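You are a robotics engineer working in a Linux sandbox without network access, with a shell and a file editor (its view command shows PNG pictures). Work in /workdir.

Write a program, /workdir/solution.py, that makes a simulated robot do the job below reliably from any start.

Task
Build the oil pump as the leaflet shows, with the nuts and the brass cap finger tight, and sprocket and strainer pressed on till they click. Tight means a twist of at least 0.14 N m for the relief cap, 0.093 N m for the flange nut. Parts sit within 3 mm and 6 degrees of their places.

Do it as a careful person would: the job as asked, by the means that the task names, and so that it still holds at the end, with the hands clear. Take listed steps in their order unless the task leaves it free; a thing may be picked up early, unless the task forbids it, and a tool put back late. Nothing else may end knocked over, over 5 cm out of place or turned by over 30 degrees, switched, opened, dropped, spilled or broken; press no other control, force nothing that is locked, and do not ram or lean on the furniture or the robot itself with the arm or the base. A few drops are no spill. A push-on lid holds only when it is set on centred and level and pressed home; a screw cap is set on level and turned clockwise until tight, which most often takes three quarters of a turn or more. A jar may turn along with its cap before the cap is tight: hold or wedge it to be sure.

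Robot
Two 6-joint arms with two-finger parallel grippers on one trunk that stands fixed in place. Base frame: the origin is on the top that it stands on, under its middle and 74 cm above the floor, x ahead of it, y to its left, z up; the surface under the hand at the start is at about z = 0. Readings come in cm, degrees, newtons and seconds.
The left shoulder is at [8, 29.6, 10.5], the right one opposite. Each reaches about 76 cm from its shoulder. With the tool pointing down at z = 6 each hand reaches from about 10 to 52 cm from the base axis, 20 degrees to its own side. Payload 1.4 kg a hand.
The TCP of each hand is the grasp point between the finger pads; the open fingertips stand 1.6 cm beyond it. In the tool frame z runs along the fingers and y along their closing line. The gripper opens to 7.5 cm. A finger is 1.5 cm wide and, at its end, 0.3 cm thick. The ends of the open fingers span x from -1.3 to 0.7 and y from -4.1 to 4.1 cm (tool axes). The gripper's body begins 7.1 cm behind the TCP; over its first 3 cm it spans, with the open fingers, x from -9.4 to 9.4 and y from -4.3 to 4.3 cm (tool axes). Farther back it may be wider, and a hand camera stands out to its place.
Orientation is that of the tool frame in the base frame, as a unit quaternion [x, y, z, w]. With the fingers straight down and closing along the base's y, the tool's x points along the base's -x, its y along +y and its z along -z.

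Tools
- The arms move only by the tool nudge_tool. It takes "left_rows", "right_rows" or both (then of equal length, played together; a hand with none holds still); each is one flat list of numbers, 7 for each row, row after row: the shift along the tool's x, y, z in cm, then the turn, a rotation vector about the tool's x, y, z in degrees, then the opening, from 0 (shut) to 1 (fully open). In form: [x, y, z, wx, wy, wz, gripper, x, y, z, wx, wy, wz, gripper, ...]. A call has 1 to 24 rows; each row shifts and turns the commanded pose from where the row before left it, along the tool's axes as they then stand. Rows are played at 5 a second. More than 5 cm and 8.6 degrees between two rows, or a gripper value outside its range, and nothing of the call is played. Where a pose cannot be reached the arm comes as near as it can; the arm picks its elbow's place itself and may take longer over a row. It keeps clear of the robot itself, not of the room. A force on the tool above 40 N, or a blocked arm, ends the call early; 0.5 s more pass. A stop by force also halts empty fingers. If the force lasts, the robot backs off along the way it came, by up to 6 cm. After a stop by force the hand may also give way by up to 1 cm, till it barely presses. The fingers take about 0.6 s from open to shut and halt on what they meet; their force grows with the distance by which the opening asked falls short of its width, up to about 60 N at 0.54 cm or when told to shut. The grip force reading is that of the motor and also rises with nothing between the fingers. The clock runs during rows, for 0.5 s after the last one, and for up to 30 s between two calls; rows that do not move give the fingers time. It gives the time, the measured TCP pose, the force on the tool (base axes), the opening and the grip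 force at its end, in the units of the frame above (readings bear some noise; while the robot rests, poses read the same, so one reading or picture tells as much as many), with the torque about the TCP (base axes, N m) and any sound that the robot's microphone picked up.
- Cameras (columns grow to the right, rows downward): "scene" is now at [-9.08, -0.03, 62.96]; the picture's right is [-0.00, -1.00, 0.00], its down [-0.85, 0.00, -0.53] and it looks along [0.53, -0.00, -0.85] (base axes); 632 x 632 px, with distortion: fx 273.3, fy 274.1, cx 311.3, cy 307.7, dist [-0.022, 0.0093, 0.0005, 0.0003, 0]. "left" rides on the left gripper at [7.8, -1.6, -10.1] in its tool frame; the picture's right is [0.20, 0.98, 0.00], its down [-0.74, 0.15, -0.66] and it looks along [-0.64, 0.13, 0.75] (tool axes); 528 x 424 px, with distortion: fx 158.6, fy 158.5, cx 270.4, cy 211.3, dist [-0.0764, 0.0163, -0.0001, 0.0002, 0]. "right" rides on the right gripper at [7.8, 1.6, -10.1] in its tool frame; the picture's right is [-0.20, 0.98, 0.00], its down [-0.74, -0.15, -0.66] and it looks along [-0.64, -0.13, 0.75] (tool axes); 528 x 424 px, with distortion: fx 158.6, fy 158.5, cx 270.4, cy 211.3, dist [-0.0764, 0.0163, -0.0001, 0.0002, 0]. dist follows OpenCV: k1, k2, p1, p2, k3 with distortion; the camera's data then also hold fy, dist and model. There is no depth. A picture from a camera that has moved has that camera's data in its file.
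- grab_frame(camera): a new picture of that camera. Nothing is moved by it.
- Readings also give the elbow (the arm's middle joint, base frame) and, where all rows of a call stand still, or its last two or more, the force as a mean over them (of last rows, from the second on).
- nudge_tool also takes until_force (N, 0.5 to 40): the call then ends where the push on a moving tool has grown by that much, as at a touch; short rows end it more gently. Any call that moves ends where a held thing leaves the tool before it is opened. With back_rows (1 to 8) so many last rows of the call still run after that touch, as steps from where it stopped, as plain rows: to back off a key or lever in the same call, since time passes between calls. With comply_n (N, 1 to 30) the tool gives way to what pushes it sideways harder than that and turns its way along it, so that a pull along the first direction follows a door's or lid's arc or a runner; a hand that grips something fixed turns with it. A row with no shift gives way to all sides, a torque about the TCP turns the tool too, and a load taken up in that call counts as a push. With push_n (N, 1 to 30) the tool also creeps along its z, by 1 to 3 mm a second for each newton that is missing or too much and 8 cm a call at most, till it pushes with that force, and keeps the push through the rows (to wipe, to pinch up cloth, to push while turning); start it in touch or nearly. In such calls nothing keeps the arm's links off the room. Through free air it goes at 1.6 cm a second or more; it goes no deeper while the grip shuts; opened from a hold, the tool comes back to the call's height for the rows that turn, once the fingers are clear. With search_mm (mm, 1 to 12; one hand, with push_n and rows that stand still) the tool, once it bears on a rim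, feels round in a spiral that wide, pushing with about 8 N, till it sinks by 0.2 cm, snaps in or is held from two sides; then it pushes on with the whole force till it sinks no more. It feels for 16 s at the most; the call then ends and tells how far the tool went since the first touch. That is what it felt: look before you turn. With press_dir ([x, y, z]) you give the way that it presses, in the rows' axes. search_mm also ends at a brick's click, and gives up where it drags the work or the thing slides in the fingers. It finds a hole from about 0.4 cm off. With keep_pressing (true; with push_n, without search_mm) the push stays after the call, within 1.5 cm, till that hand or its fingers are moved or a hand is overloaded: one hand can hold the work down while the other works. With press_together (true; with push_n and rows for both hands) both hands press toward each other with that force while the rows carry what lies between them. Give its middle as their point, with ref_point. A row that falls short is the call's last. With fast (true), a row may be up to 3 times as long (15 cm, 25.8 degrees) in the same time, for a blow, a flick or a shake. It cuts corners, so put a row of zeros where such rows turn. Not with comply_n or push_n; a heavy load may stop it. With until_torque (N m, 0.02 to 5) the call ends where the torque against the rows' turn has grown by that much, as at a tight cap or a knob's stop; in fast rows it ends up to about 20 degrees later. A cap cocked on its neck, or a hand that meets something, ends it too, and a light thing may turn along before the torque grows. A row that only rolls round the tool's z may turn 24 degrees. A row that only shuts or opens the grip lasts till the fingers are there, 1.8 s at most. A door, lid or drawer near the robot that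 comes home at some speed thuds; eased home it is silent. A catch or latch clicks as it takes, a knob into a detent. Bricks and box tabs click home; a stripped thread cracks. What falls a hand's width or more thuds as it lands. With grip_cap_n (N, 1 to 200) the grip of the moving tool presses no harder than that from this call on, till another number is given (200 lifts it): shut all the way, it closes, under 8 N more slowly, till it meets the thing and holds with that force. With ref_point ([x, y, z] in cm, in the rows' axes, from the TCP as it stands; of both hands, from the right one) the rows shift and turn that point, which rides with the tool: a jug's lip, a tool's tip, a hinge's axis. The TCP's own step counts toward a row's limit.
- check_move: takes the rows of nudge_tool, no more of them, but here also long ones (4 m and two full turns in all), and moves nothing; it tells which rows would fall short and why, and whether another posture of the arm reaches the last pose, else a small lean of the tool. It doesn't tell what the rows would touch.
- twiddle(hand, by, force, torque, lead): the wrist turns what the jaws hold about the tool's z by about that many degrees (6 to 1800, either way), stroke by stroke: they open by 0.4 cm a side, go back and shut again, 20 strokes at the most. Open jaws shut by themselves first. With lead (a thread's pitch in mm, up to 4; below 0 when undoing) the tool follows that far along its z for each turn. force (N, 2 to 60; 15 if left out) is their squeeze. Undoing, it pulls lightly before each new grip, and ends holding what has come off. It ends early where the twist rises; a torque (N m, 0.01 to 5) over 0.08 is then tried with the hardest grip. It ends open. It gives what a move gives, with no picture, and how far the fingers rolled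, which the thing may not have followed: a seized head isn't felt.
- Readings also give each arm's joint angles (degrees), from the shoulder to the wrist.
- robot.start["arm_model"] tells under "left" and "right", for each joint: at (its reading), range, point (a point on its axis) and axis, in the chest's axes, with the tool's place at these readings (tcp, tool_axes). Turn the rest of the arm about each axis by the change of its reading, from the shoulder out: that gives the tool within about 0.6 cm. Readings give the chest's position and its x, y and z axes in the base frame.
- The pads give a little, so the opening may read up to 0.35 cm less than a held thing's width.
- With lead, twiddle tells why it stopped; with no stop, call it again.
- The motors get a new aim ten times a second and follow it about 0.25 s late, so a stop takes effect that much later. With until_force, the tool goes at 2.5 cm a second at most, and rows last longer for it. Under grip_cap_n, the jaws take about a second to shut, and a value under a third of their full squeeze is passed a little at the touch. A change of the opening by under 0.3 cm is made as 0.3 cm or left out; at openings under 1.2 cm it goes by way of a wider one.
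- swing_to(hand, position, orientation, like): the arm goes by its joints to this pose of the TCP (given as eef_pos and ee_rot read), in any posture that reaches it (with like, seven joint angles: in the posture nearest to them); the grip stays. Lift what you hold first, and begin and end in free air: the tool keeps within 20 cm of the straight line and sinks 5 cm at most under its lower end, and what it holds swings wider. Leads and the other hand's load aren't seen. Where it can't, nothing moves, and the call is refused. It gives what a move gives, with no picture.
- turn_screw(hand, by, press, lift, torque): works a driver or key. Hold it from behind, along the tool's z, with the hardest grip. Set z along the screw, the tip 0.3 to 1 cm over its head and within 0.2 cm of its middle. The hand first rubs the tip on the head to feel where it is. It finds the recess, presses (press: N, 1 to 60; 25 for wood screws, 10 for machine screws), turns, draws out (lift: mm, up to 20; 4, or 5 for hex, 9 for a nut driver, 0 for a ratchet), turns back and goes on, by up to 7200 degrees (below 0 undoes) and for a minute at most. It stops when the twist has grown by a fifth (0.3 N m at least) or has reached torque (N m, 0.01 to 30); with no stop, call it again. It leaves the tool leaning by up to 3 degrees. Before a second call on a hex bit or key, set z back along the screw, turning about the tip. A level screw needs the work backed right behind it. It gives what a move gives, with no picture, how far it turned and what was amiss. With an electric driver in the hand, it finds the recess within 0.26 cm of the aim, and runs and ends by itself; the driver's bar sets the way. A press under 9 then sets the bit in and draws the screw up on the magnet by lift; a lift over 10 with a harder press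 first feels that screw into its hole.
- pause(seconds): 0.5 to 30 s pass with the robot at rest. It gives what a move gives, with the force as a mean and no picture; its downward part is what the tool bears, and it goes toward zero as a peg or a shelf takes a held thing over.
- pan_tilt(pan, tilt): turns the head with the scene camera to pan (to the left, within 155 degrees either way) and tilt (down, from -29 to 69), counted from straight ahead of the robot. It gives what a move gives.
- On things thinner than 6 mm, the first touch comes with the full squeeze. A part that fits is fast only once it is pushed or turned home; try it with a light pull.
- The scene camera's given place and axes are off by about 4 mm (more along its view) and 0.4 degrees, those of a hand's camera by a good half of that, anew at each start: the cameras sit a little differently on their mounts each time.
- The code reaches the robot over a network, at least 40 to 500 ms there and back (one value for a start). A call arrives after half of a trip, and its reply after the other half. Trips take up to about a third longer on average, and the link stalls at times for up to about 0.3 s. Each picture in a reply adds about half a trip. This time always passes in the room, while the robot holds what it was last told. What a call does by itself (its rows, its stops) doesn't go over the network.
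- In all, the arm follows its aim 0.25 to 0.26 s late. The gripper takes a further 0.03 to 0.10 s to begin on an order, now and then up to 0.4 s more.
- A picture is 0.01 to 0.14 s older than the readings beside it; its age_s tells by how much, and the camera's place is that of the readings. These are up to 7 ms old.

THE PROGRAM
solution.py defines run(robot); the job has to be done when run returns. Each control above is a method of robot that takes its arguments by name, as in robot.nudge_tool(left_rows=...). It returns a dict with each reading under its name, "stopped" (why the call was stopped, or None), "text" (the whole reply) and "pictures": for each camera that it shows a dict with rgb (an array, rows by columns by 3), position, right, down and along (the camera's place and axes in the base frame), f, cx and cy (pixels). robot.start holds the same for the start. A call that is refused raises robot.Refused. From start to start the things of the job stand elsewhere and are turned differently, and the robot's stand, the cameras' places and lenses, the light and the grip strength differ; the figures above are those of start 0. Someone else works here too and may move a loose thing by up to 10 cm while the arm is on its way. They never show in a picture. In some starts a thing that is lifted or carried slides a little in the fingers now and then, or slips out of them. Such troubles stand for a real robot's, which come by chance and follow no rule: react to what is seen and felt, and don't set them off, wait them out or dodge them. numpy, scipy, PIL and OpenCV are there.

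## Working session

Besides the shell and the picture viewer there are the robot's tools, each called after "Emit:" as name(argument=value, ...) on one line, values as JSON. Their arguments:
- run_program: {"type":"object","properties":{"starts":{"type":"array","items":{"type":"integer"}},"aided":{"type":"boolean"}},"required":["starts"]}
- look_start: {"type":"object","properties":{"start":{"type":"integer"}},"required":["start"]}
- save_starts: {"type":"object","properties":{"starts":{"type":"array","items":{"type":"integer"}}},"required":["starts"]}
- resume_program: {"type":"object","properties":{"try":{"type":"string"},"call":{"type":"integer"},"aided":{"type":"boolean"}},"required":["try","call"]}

Start 0 reads:
t: 0.0
left_eef_pos: [38.75, 22.08, 12.31]
left_ee_rot: [0.0, 1.0, 0.001, -0.013]
left_contact_force: [0.4, 0.2, 0.6]
left_ft_torque: [0.0, -0.01, -0.01]
left_grip_width: 7.5
left_gripper_force: 0.0
left_joint angles: [11.9, 25.7, 0.0, 73.7, 82.1, 89.8, 11.9]
left_elbow: [19.19, 27.19, 34.29]
right_eef_pos: [39.73, -29.65, 11.62]
right_ee_rot: [0.0, 1.0, 0.003, -0.019]
right_contact_force: [-0.3, -0.4, -0.9]
right_ft_torque: [-0.01, -0.03, 0.0]
right_grip_width: 7.5
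right_gripper_force: 0.1
right_joint angles: [0.4, 26.8, 0.0, 73.8, 81.6, 89.7, 0.4]
right_elbow: [19.91, -29.89, 34.1]
chest position: [0.01, 0.01, 10.5]
chest axes: [[1.0, 0.0, 0.0], [0.0, 1.0, 0.0], [0.0, 0.0, 1.0]]
head pan, tilt: [-0.2, 58.3]
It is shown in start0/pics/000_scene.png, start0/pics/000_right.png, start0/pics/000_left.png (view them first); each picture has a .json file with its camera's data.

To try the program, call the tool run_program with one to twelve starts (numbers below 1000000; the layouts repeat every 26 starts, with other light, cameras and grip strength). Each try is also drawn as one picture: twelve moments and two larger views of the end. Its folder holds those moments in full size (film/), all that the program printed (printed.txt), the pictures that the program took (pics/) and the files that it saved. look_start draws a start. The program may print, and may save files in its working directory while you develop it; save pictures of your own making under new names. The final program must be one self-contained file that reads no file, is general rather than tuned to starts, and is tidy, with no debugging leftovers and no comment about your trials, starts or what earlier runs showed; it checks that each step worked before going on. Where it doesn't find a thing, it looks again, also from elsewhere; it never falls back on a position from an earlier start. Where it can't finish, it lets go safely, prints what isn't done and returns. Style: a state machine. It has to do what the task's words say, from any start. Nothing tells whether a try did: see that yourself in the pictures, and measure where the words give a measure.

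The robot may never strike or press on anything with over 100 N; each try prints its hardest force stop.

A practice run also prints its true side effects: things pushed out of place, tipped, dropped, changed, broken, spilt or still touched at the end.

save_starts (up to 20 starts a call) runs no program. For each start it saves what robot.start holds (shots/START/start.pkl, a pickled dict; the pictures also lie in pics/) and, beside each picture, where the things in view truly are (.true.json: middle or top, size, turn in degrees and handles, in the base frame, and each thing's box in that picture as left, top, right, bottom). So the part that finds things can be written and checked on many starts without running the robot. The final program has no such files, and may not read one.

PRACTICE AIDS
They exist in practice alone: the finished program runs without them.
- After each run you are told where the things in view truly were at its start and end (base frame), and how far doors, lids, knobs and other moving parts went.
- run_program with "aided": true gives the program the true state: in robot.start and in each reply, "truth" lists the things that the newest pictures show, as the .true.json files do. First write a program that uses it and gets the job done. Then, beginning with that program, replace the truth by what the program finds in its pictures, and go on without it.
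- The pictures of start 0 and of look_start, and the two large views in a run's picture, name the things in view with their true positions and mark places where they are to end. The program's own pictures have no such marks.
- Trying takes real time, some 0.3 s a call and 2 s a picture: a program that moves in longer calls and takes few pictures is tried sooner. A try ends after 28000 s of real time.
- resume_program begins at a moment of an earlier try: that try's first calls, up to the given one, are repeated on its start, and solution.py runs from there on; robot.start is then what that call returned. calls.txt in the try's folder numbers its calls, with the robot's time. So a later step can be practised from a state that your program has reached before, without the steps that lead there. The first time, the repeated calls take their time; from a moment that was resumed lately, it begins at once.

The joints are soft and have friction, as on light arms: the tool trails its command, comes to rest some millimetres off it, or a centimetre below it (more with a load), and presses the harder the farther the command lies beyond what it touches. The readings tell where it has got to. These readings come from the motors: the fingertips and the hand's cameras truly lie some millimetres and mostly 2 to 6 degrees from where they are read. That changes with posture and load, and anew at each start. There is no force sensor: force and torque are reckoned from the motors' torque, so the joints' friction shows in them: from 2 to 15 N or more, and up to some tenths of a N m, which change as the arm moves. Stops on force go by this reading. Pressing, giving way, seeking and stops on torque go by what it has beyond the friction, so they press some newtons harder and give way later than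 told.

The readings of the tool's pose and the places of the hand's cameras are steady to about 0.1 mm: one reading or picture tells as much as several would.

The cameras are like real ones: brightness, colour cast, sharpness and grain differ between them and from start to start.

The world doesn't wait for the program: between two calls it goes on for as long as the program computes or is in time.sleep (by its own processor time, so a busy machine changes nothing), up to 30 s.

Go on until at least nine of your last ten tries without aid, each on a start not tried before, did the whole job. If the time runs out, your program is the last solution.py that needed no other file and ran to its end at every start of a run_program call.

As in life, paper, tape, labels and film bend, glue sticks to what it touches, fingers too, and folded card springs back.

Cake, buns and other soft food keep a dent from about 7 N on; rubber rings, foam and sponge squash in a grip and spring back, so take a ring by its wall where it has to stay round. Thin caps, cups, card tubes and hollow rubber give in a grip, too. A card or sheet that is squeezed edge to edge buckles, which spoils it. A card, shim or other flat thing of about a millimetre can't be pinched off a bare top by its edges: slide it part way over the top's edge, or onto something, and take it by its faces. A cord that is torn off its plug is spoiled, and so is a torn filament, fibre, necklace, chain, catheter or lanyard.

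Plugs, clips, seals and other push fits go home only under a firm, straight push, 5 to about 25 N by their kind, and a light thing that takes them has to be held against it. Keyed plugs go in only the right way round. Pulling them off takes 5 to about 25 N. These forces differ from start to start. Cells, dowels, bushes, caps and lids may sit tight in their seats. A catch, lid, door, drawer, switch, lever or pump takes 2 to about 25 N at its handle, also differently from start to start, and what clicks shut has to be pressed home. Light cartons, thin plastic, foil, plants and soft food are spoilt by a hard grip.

```bash
cd /workdir && ls -laR . | head -50 && for f in start0/pics/*.json; do echo $f; cat $f; echo; done; nproc; free -g; python3 -c "import cv2, scipy, numpy; print(cv2.__version__, scipy.__version__, numpy.__version__)"
```

```text
.:
total 16
drwxr-xr-x  4 agent agent 4096 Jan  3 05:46 .
drwxr-xr-x 22 root  root  4096 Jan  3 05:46 ..
drwxr-xr-x  2 agent agent 4096 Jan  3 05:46 pics
drwxr-xr-x  3 agent agent 4096 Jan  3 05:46 start0

./pics:
total 8
drwxr-xr-x 2 agent agent 4096 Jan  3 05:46 .
drwxr-xr-x 4 agent agent 4096 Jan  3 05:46 ..

./start0:
total 12
drwxr-xr-x 3 agent agent 4096 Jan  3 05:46 .
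drwxr-xr-x 4 agent agent 4096 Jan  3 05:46 ..
drwxr-xr-x 2 agent agent 4096 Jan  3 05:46 pics

./start0/pics:
total 1148
drwxr-xr-x 2 agent agent   4096 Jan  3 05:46 .
drwxr-xr-x 3 agent agent   4096 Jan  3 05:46 ..
-rw-r--r-- 1 agent agent    274 Jan  1  1970 000_left.json
-rw-r--r-- 1 agent agent 355608 Jan  1  1970 000_left.png
-rw-r--r-- 1 agent agent    277 Jan  1  1970 000_right.json
-rw-r--r-- 1 agent agent 292878 Jan  1  1970 000_right.png
-rw-r--r-- 1 agent agent    270 Jan  1  1970 000_scene.json
-rw-r--r-- 1 agent agent 502779 Jan  1  1970 000_scene.png
start0/pics/000_left.json
{"position": [31.19, 20.38, 22.59], "right": [-0.2024, 0.9793, 0.0071], "down": [0.7553, 0.1515, 0.6377], "along": [0.6234, 0.1344, -0.7702], "f": 158.6, "cx": 270.4, "cy": 211.3, "fy": 158.5, "dist": [-0.0764, 0.0163, -0.0001, 0.0002, 0], "model": "radial", "age_s": 0.023}
start0/pics/000_right.json
{"position": [32.37, -28.19, 21.93], "right": [0.2029, 0.9792, -0.0025], "down": [0.7632, -0.1565, 0.6269], "along": [0.6135, -0.1292, -0.7791], "f": 158.6, "cx": 270.4, "cy": 211.3, "fy": 158.5, "dist": [-0.0764, 0.0163, -0.0001, 0.0002, 0], "model": "radial", "age_s": 0.019}
start0/pics/000_scene.json
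{"position": [-9.08, -0.03, 62.96], "right": [-0.0039, -1.0, 0.0], "down": [-0.8505, 0.0034, -0.5259], "along": [0.5259, -0.0021, -0.8505], "f": 273.3, "cx": 311.3, "cy": 307.7, "fy": 274.1, "dist": [-0.022, 0.0093, 0.0005, 0.0003, 0], "model": "radial", "age_s": 0.033}
2
               total        used        free      shared  buff/cache   available
Mem:               3           0           3           0           0           3
Swap:              0           0           0
4.12.0 1.16.1 2.3.5
```

View /workdir/start0/pics/000_scene.png

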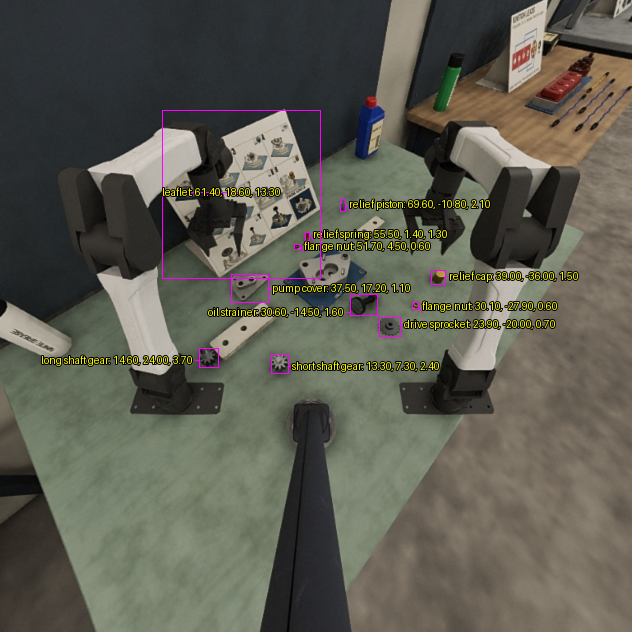

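View /workdir/start0/pics/000_right.png

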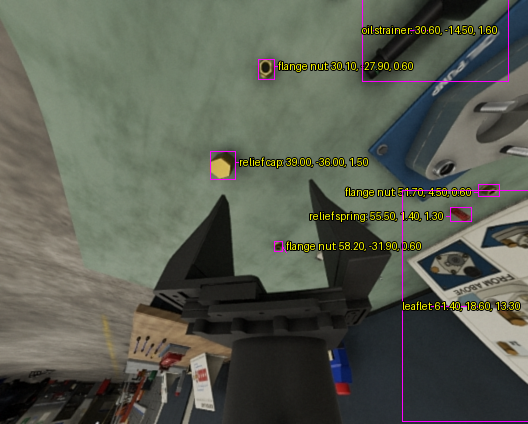

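View /workdir/start0/pics/000_left.png

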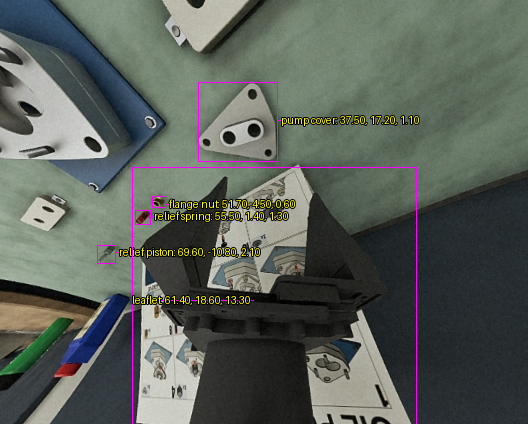

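Emit:
save_starts(starts=[0,1,2,3,4,5,6,7,8,9,10,11,12,13,14,15,16,17,18,19])

```text
shots/0: start.pkl, pics/000_scene.true.json, pics/000_right.true.json, pics/000_left.true.json
shots/1: start.pkl, pics/000_scene.true.json, pics/000_right.true.json, pics/000_left.true.json
shots/2: start.pkl, pics/000_scene.true.json, pics/000_right.true.json, pics/000_left.true.json
shots/3: start.pkl, pics/000_scene.true.json, pics/000_right.true.json, pics/000_left.true.json
shots/4: start.pkl, pics/000_scene.true.json, pics/000_right.true.json, pics/000_left.true.json
shots/5: start.pkl, pics/000_scene.true.json, pics/000_right.true.json, pics/000_left.true.json
shots/6: start.pkl, pics/000_scene.true.json, pics/000_right.true.json, pics/000_left.true.json
shots/7: start.pkl, pics/000_scene.true.json, pics/000_right.true.json, pics/000_left.true.json
shots/8: start.pkl, pics/000_scene.true.json, pics/000_right.true.json, pics/000_left.true.json
shots/9: start.pkl, pics/000_scene.true.json, pics/000_right.true.json, pics/000_left.true.json
shots/10: start.pkl, pics/000_scene.true.json, pics/000_right.true.json, pics/000_left.true.json
shots/11: start.pkl, pics/000_scene.true.json, pics/000_right.true.json, pics/000_left.true.json
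shots/12: start.pkl, pics/000_scene.true.json, pics/000_right.true.json, pics/000_left.true.json
shots/13: start.pkl, pics/000_scene.true.json, pics/000_right.true.json, pics/000_left.true.json
shots/14: start.pkl, pics/000_scene.true.json, pics/000_right.true.json, pics/000_left.true.json
shots/15: start.pkl, pics/000_scene.true.json, pics/000_right.true.json, pics/000_left.true.json
shots/16: start.pkl, pics/000_scene.true.json, pics/000_right.true.json, pics/000_left.true.json
shots/17: start.pkl, pics/000_scene.true.json, pics/000_right.true.json, pics/000_left.true.json
shots/18: start.pkl, pics/000_scene.true.json, pics/000_right.true.json, pics/000_left.true.json
shots/19: start.pkl, pics/000_scene.true.json, pics/000_right.true.json, pics/000_left.true.json
```

Emit:
save_starts(starts=[20,21,22,23,24,25])

```text
shots/20: start.pkl, pics/000_scene.true.json, pics/000_right.true.json, pics/000_left.true.json
shots/21: start.pkl, pics/000_scene.true.json, pics/000_right.true.json, pics/000_left.true.json
shots/22: start.pkl, pics/000_scene.true.json, pics/000_right.true.json, pics/000_left.true.json
shots/23: start.pkl, pics/000_scene.true.json, pics/000_right.true.json, pics/000_left.true.json
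shots/24: start.pkl, pics/000_scene.true.json, pics/000_right.true.json, pics/000_left.true.json
shots/25: start.pkl, pics/000_scene.true.json, pics/000_right.true.json, pics/000_left.true.json
```

```bash
cd /workdir && ls shots/0 shots/0/pics; cat shots/0/pics/000_scene.true.json; echo; cat shots/0/pics/000_left.true.json; echo; python3 -c "
import pickle
d=pickle.load(open('shots/0/start.pkl','rb'))
for k,v in d.items():
    if k=='pictures':
        for c,p in v.items():
            print(c,{kk:(vv if kk!='rgb' else vv.shape) for kk,vv in p.items()})
    else: print(k,':',v)
"; pip list 2>/dev/null; which gcc g++ cc clang
```

```text
shots/0:
pics
start.pkl

shots/0/pics:
000_left.json
000_left.png
000_left.true.json
000_right.json
000_right.png
000_right.true.json
000_scene.json
000_scene.png
000_scene.true.json
{"time_s": 0.0, "things": [{"name": "long shaft gear", "centre": [14.6, 24.0, 3.7], "size": [3.8, 3.6, 7.4], "yaw": -78.0, "tilt": 0, "foot_top_z": [0.0, 7.4], "box": [199, 348, 218, 367]}, {"name": "short shaft gear", "centre": [13.3, 7.3, 2.4], "size": [3.8, 3.6, 4.8], "yaw": -135.0, "tilt": 0, "foot_top_z": [0.0, 4.8], "box": [271, 354, 288, 373]}, {"name": "pump cover", "centre": [37.5, 17.2, 1.1], "size": [10.5, 9.2, 2.2], "yaw": 117.0, "tilt": 0, "foot_top_z": [0.0, 2.2], "box": [231, 274, 268, 302]}, {"name": "relief piston", "centre": [69.6, -10.8, 2.1], "size": [1.4, 1.4, 4.2], "yaw": -21.0, "tilt": 0, "foot_top_z": [0.0, 4.2], "box": [340, 199, 345, 211]}, {"name": "relief spring", "centre": [55.5, 1.4, 1.3], "size": [1.2, 1.2, 2.6], "yaw": 81.0, "tilt": 0, "foot_top_z": [0.0, 2.6], "box": [305, 232, 309, 240]}, {"name": "flange nut", "centre": [58.2, -31.9, 0.6], "size": [1.7, 1.7, 1.1], "yaw": -19.0, "tilt": 0, "foot_top_z": [0.0, 1.1]}, {"name":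 "flange nut", "centre": [51.7, 4.5, 0.6], "size": [1.7, 1.7, 1.1], "yaw": -164.0, "tilt": 0, "foot_top_z": [0.0, 1.1], "box": [294, 244, 300, 249]}, {"name": "flange nut", "centre": [30.1, -27.9, 0.6], "size": [1.7, 1.7, 1.1], "yaw": 170.0, "tilt": 0, "foot_top_z": [0.0, 1.1], "box": [412, 302, 418, 309]}, {"name": "relief cap", "centre": [39.0, -36.0, 1.5], "size": [3.0, 2.6, 2.9], "yaw": 34.0, "tilt": 0, "foot_top_z": [0.0, 2.9], "box": [431, 270, 445, 284]}, {"name": "drive sprocket", "centre": [23.9, -20.0, 0.7], "size": [5.4, 5.4, 1.4], "yaw": -66.0, "tilt": 0, "foot_top_z": [0.0, 1.4], "box": [379, 317, 400, 336]}, {"name": "oil strainer", "centre": [30.6, -14.5, 1.6], "size": [4.8, 4.8, 7.4], "yaw": -6.0, "tilt": 76, "foot_top_z": [-2.1, 5.4], "box": [350, 294, 377, 315]}, {"name": "leaflet", "centre": [61.4, 18.6, 13.3], "size": [42.0, 19.3, 26.5], "yaw": -45.0, "tilt": 0, "foot_top_z": [0.0, 26.5], "box": [162, 110, 320, 278]}]}
{"time_s": 0.0, "things": [{"name": "long shaft gear", "centre": [14.6, 24.0, 3.7], "size": [3.8, 3.6, 7.4], "yaw": -78.0, "tilt": 0, "foot_top_z": [0.0, 7.4]}, {"name": "short shaft gear", "centre": [13.3, 7.3, 2.4], "size": [3.8, 3.6, 4.8], "yaw": -135.0, "tilt": 0, "foot_top_z": [0.0, 4.8]}, {"name": "pump cover", "centre": [37.5, 17.2, 1.1], "size": [10.5, 9.2, 2.2], "yaw": 117.0, "tilt": 0, "foot_top_z": [0.0, 2.2], "box": [198, 82, 277, 161]}, {"name": "relief piston", "centre": [69.6, -10.8, 2.1], "size": [1.4, 1.4, 4.2], "yaw": -21.0, "tilt": 0, "foot_top_z": [0.0, 4.2], "box": [97, 245, 115, 263]}, {"name": "relief spring", "centre": [55.5, 1.4, 1.3], "size": [1.2, 1.2, 2.6], "yaw": 81.0, "tilt": 0, "foot_top_z": [0.0, 2.6], "box": [135, 210, 150, 224]}, {"name": "flange nut", "centre": [58.2, -31.9, 0.6], "size": [1.7, 1.7, 1.1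], "yaw": -19.0, "tilt": 0, "foot_top_z": [0.0, 1.1]}, {"name": "flange nut", "centre": [51.7, 4.5, 0.6], "size": [1.7, 1.7, 1.1], "yaw": -164.0, "tilt": 0, "foot_top_z": [0.0, 1.1], "box": [152, 196, 165, 207]}, {"name": "flange nut", "centre": [30.1, -27.9, 0.6], "size": [1.7, 1.7, 1.1], "yaw": 170.0, "tilt": 0, "foot_top_z": [0.0, 1.1]}, {"name": "relief cap", "centre": [39.0, -36.0, 1.5], "size": [3.0, 2.6, 2.9], "yaw": 34.0, "tilt": 0, "foot_top_z": [0.0, 2.9]}, {"name": "drive sprocket", "centre": [23.9, -20.0, 0.7], "size": [5.4, 5.4, 1.4], "yaw": -66.0, "tilt": 0, "foot_top_z": [0.0, 1.4]}, {"name": "oil strainer", "centre": [30.6, -14.5, 1.6], "size": [4.8, 4.8, 7.4], "yaw": -6.0, "tilt": 76, "foot_top_z": [-2.1, 5.4]}, {"name": "leaflet", "centre": [61.4, 18.6, 13.3], "size": [42.0, 19.3, 26.5], "yaw": -45.0, "tilt": 0, "foot_top_z": [0.0, 26.5], "box": [132, 167, 416, 428]}]}
stopped : None
text : t: 0.0
left_eef_pos: [38.75, 22.08, 12.31]
left_ee_rot: [0.0, 1.0, 0.001, -0.013]
left_contact_force: [0.4, 0.2, 0.6]
left_ft_torque: [0.0, -0.01, -0.01]
left_grip_width: 7.5
left_gripper_force: 0.0
left_joint angles: [11.9, 25.7, 0.0, 73.7, 82.1, 89.8, 11.9]
left_elbow: [19.19, 27.19, 34.29]
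right_eef_pos: [39.73, -29.65, 11.62]
right_ee_rot: [0.0, 1.0, 0.003, -0.019]
right_contact_force: [-0.3, -0.4, -0.9]
right_ft_torque: [-0.01, -0.03, 0.0]
right_grip_width: 7.5
right_gripper_force: 0.1
right_joint angles: [0.4, 26.8, 0.0, 73.8, 81.6, 89.7, 0.4]
right_elbow: [19.91, -29.89, 34.1]
chest position: [0.01, 0.01, 10.5]
chest axes: [[1.0, 0.0, 0.0], [0.0, 1.0, 0.0], [0.0, 0.0, 1.0]]
head pan, tilt: [-0.2, 58.3]
t : 0.0
left_eef_pos : [38.75, 22.08, 12.31]
left_ee_rot : [0.0, 1.0, 0.001, -0.013]
left_contact_force : [0.4, 0.2, 0.6]
left_ft_torque : [0.0, -0.01, -0.01]
left_grip_width : 7.5
left_gripper_force : 0.0
left_joint angles : [11.9, 25.7, 0.0, 73.7, 82.1, 89.8, 11.9]
left_elbow : [19.19, 27.19, 34.29]
right_eef_pos : [39.73, -29.65, 11.62]
right_ee_rot : [0.0, 1.0, 0.003, -0.019]
right_contact_force : [-0.3, -0.4, -0.9]
right_ft_torque : [-0.01, -0.03, 0.0]
right_grip_width : 7.5
right_gripper_force : 0.1
right_joint angles : [0.4, 26.8, 0.0, 73.8, 81.6, 89.7, 0.4]
right_elbow : [19.91, -29.89, 34.1]
chest position : [0.01, 0.01, 10.5]
chest axes : [[1.0, 0.0, 0.0], [0.0, 1.0, 0.0], [0.0, 0.0, 1.0]]
head pan, tilt : [-0.2, 58.3]
scene {'position': array([-9.080e+00, -3.000e-02,  6.296e+01]), 'right': array([-0.0039, -1.    ,  0.    ]), 'down': array([-0.8505,  0.0034, -0.5259]), 'along': array([ 0.5259, -0.0021, -0.8505]), 'f': 273.3, 'cx': 311.3, 'cy': 307.7, 'fy': 274.1, 'dist': array([-0.022 ,  0.0093,  0.0005,  0.0003,  0.    ]), 'model': 'radial', 'age_s': 0.033, 'rgb': (632, 632, 3)}
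right {'position': array([ 32.37, -28.19,  21.93]), 'right': array([ 0.2029,  0.9792, -0.0025]), 'down': array([ 0.7632, -0.1565,  0.6269]), 'along': array([ 0.6135, -0.1292, -0.7791]), 'f': 158.6, 'cx': 270.4, 'cy': 211.3, 'fy': 158.5, 'dist': array([-0.0764,  0.0163, -0.0001,  0.0002,  0.    ]), 'model': 'radial', 'age_s': 0.019, 'rgb': (424, 528, 3)}
left {'position': array([31.19, 20.38, 22.59]), 'right': array([-0.2024,  0.9793,  0.0071]), 'down': array([0.7553, 0.1515, 0.6377]), 'along': array([ 0.6234,  0.1344, -0.7702]), 'f': 158.6, 'cx': 270.4, 'cy': 211.3, 'fy': 158.5, 'dist': array([-0.0764,  0.0163, -0.0001,  0.0002,  0.    ]), 'model': 'radial', 'age_s': 0.023, 'rgb': (424, 528, 3)}
arm_model : {'left': {'at': [11.93, 25.7, 0.0, 73.67, 82.09, 89.76, 11.89], 'range': [[-148.0, 173.0], [-88.0, 118.0], [0.0, 0.0], [2.0, 175.0], [-88.0, 88.0], [2.0, 178.0], [-118.0, 118.0]], 'point': [[6.0, 30.0, -4.09], [7.96, 29.58, 0.0], [7.96, 29.58, 0.0], [19.16, 27.22, 23.79], [43.77, 22.02, 25.72], [47.44, 21.24, 18.22], [43.49, 22.06, 14.8]], 'axis': [[0.0, 0.0, -1.0], [0.2067, 0.9784, 0.0], [0.0, 0.0, 0.0], [0.2067, 0.9784, 0.0], [0.2067, 0.9784, 0.0], [0.9781, -0.2066, -0.0256], [0.0259, -0.0012, 0.9997]], 'slides': [False, False, False, False, False, False, False], 'tcp': [38.75, 22.08, 1.81], 'tool_axes': [[-0.9997, 0.0006, 0.0259], [0.0006, 1.0, 0.0012], [-0.0259, 0.0012, -0.9997]]}, 'right': {'at': [0.4, 26.76, 0.0, 73.83, 81.62, 89.72, 0.39], 'range': [[-148.0, 173.0], [-88.0, 118.0], [0.0, 0.0], [2.0, 175.0], [-88.0, 88.0], [2.0, 178.0], [-118.0, 118.0]], 'point': [[6.0, -30.0, -4.09], [8.0, -29.98, 0.0], [8.0, -29.98, 0.0], [19.89, -29.9, 23.58], [45.07, -29.73, 24.97], [48.73, -29.7, 17.42], [44.65, -29.71, 14.05]], 'axis': [[0.0, 0.0, 1.0], [-0.007, 1.0, 0.0],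 [0.0, 0.0, 0.0], [-0.007, 1.0, 0.0], [-0.007, 1.0, 0.0], [-0.9992, -0.007, 0.0385], [-0.0386, 0.0046, -0.9992]], 'slides': [False, False, False, False, False, False, False], 'tcp': [39.75, -29.65, 1.13], 'tool_axes': [[-0.9993, -0.0001, 0.0386], [0.0, 1.0, 0.0046], [-0.0386, 0.0046, -0.9992]]}}which: no gcc in (/usr/local/sbin:/usr/local/bin:/usr/sbin:/usr/bin:/sbin:/bin)
which: no g++ in (/usr/local/sbin:/usr/local/bin:/usr/sbin:/usr/bin:/sbin:/bin)
which: no cc in (/usr/local/sbin:/usr/local/bin:/usr/sbin:/usr/bin:/sbin:/bin)
which: no clang in (/usr/local/sbin:/usr/local/bin:/usr/sbin:/usr/bin:/sbin:/bin)
```

```bash
cd /workdir && mkdir -p tmp && python3 -c "
import pickle, cv2, numpy as np
ims=[]
for s in range(26):
    d=pickle.load(open(f'shots/{s}/start.pkl','rb'))
    im=d['pictures']['scene']['rgb']
    print(s, im.shape, d['pictures']['left']['rgb'].shape, d['pictures']['scene']['f'], d['pictures']['left']['f'], d['pictures']['scene']['position'], d['left_eef_pos'], d['right_eef_pos'])
    ims.append(cv2.resize(im[80:460,60:580],(650,475),interpolation=cv2.INTER_CUBIC))
for k in range(0,26,6):
    sub=ims[k:k+6]
    while len(sub)<6: sub.append(np.zeros_like(ims[0]))
    m=np.vstack([np.hstack(sub[0:3]),np.hstack(sub[3:6])])
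    cv2.imwrite(f'tmp/scenes{k//6}.png',m[:,:,::-1])
"
```

```text
0 (632, 632, 3) (424, 528, 3) 273.3 158.6 [-9.080e+00 -3.000e-02  6.296e+01] [38.75, 22.08, 12.31] [39.73, -29.65, 11.62]
1 (632, 632, 3) (424, 528, 3) 260.2 158.6 [-8.18  0.08 64.08] [39.7, 29.57, 12.49] [39.93, -29.68, 12.73]
2 (632, 632, 3) (424, 528, 3) 299.0 158.6 [-8.53  1.51 63.8 ] [39.74, 29.65, 9.98] [39.75, -29.64, 11.77]
3 (632, 632, 3) (424, 528, 3) 330.3 158.6 [-9.72  0.71 62.37] [39.74, 29.65, 10.94] [39.71, -29.64, 11.79]
4 (632, 632, 3) (424, 528, 3) 246.3 158.6 [-9.85  3.58 63.17] [18.77, 62.87, 11.86] [39.89, -29.66, 12.59]
5 (632, 632, 3) (424, 528, 3) 298.8 158.6 [-9.280e+00  5.000e-02  6.275e+01] [39.84, 29.61, 10.96] [39.7, -29.68, 11.79]
6 (632, 632, 3) (424, 528, 3) 265.0 158.6 [-8.91  0.28 63.14] [39.78, 29.68, 10.92] [39.67, -29.66, 11.75]
7 (632, 632, 3) (424, 528, 3) 329.3 158.6 [-8.28 -0.98 64.02] [39.36, 29.65, 11.03] [39.71, -29.69, 11.79]
8 (632, 632, 3) (424, 528, 3) 275.7 158.6 [-7.96  0.87 64.5 ] [39.77, 29.68, 11.04] [39.51, -29.65, 11.9]
9 (632, 632, 3) (424, 528, 3) 247.5 158.6 [-9.12  0.14 62.91] [39.6, 29.68, 10.96] [39.72, -29.68, 11.69]
10 (632, 632, 3) (424, 528, 3) 270.5 158.6 [-8.22  0.33 64.03] [39.81, 29.66, 10.08] [39.84, -29.67, 11.9]
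11 (632, 632, 3) (424, 528, 3) 264.2 158.6 [-11.67   4.8   62.49] [39.7, 29.61, 11.34] [39.54, -29.71, 12.17]
12 (632, 632, 3) (424, 528, 3) 319.4 158.6 [-8.62  0.44 63.5 ] [39.62, 29.63, 10.95] [39.73, -29.7, 11.77]
13 (632, 632, 3) (424, 528, 3) 286.0 158.6 [-10.82   4.62  62.97] [39.7, 29.7, 10.98] [39.68, -29.65, 11.74]
14 (632, 632, 3) (424, 528, 3) 259.3 158.6 [-9.54  4.15 63.87] [39.35, 29.65, 11.16] [39.67, -29.66, 11.79]
15 (632, 632, 3) (424, 528, 3) 301.2 158.6 [-9.67  4.53 64.03] [18.84, 62.89, 10.98] [39.63, -29.69, 11.83]
16 (632, 632, 3) (424, 528, 3) 312.8 158.6 [-8.95 -0.1  63.09] [39.61, 29.67, 11.35] [39.6, -29.69, 12.19]
17 (632, 632, 3) (424, 528, 3) 272.1 158.6 [-9.13  0.35 62.91] [39.7, 29.67, 10.98] [39.67, -29.7, 11.81]
18 (632, 632, 3) (424, 528, 3) 280.2 158.6 [-9.83  4.25 63.63] [39.69, 29.67, 10.98] [39.64, -29.68, 11.78]
19 (632, 632, 3) (424, 528, 3) 289.7 158.6 [-10.25   3.97  63.03] [39.72, 29.63, 10.91] [39.79, -29.63, 11.68]
20 (632, 632, 3) (424, 528, 3) 302.4 158.6 [-8.64  1.16 63.57] [39.55, 29.69, 10.99] [39.71, -29.65, 11.75]
21 (632, 632, 3) (424, 528, 3) 322.7 158.6 [-9.87  3.76 63.26] [39.7, 29.64, 10.91] [39.67, -29.68, 11.64]
22 (632, 632, 3) (424, 528, 3) 326.1 158.6 [-9.02  2.53 63.39] [39.76, 29.63, 11.23] [39.7, -29.65, 12.05]
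23 (632, 632, 3) (424, 528, 3) 323.3 158.6 [-8.09 -0.39 64.23] [39.79, 29.63, 10.33] [21.72, -51.14, 11.69]
24 (632, 632, 3) (424, 528, 3) 261.9 158.6 [-8.39 -1.28 63.92] [39.7, 29.67, 11.02] [39.65, -29.63, 11.85]
25 (632, 632, 3) (424, 528, 3) 340.9 158.6 [-9.39  1.4  62.78] [39.36, 29.69, 11.77] [29.84, -24.33, 12.39]
```

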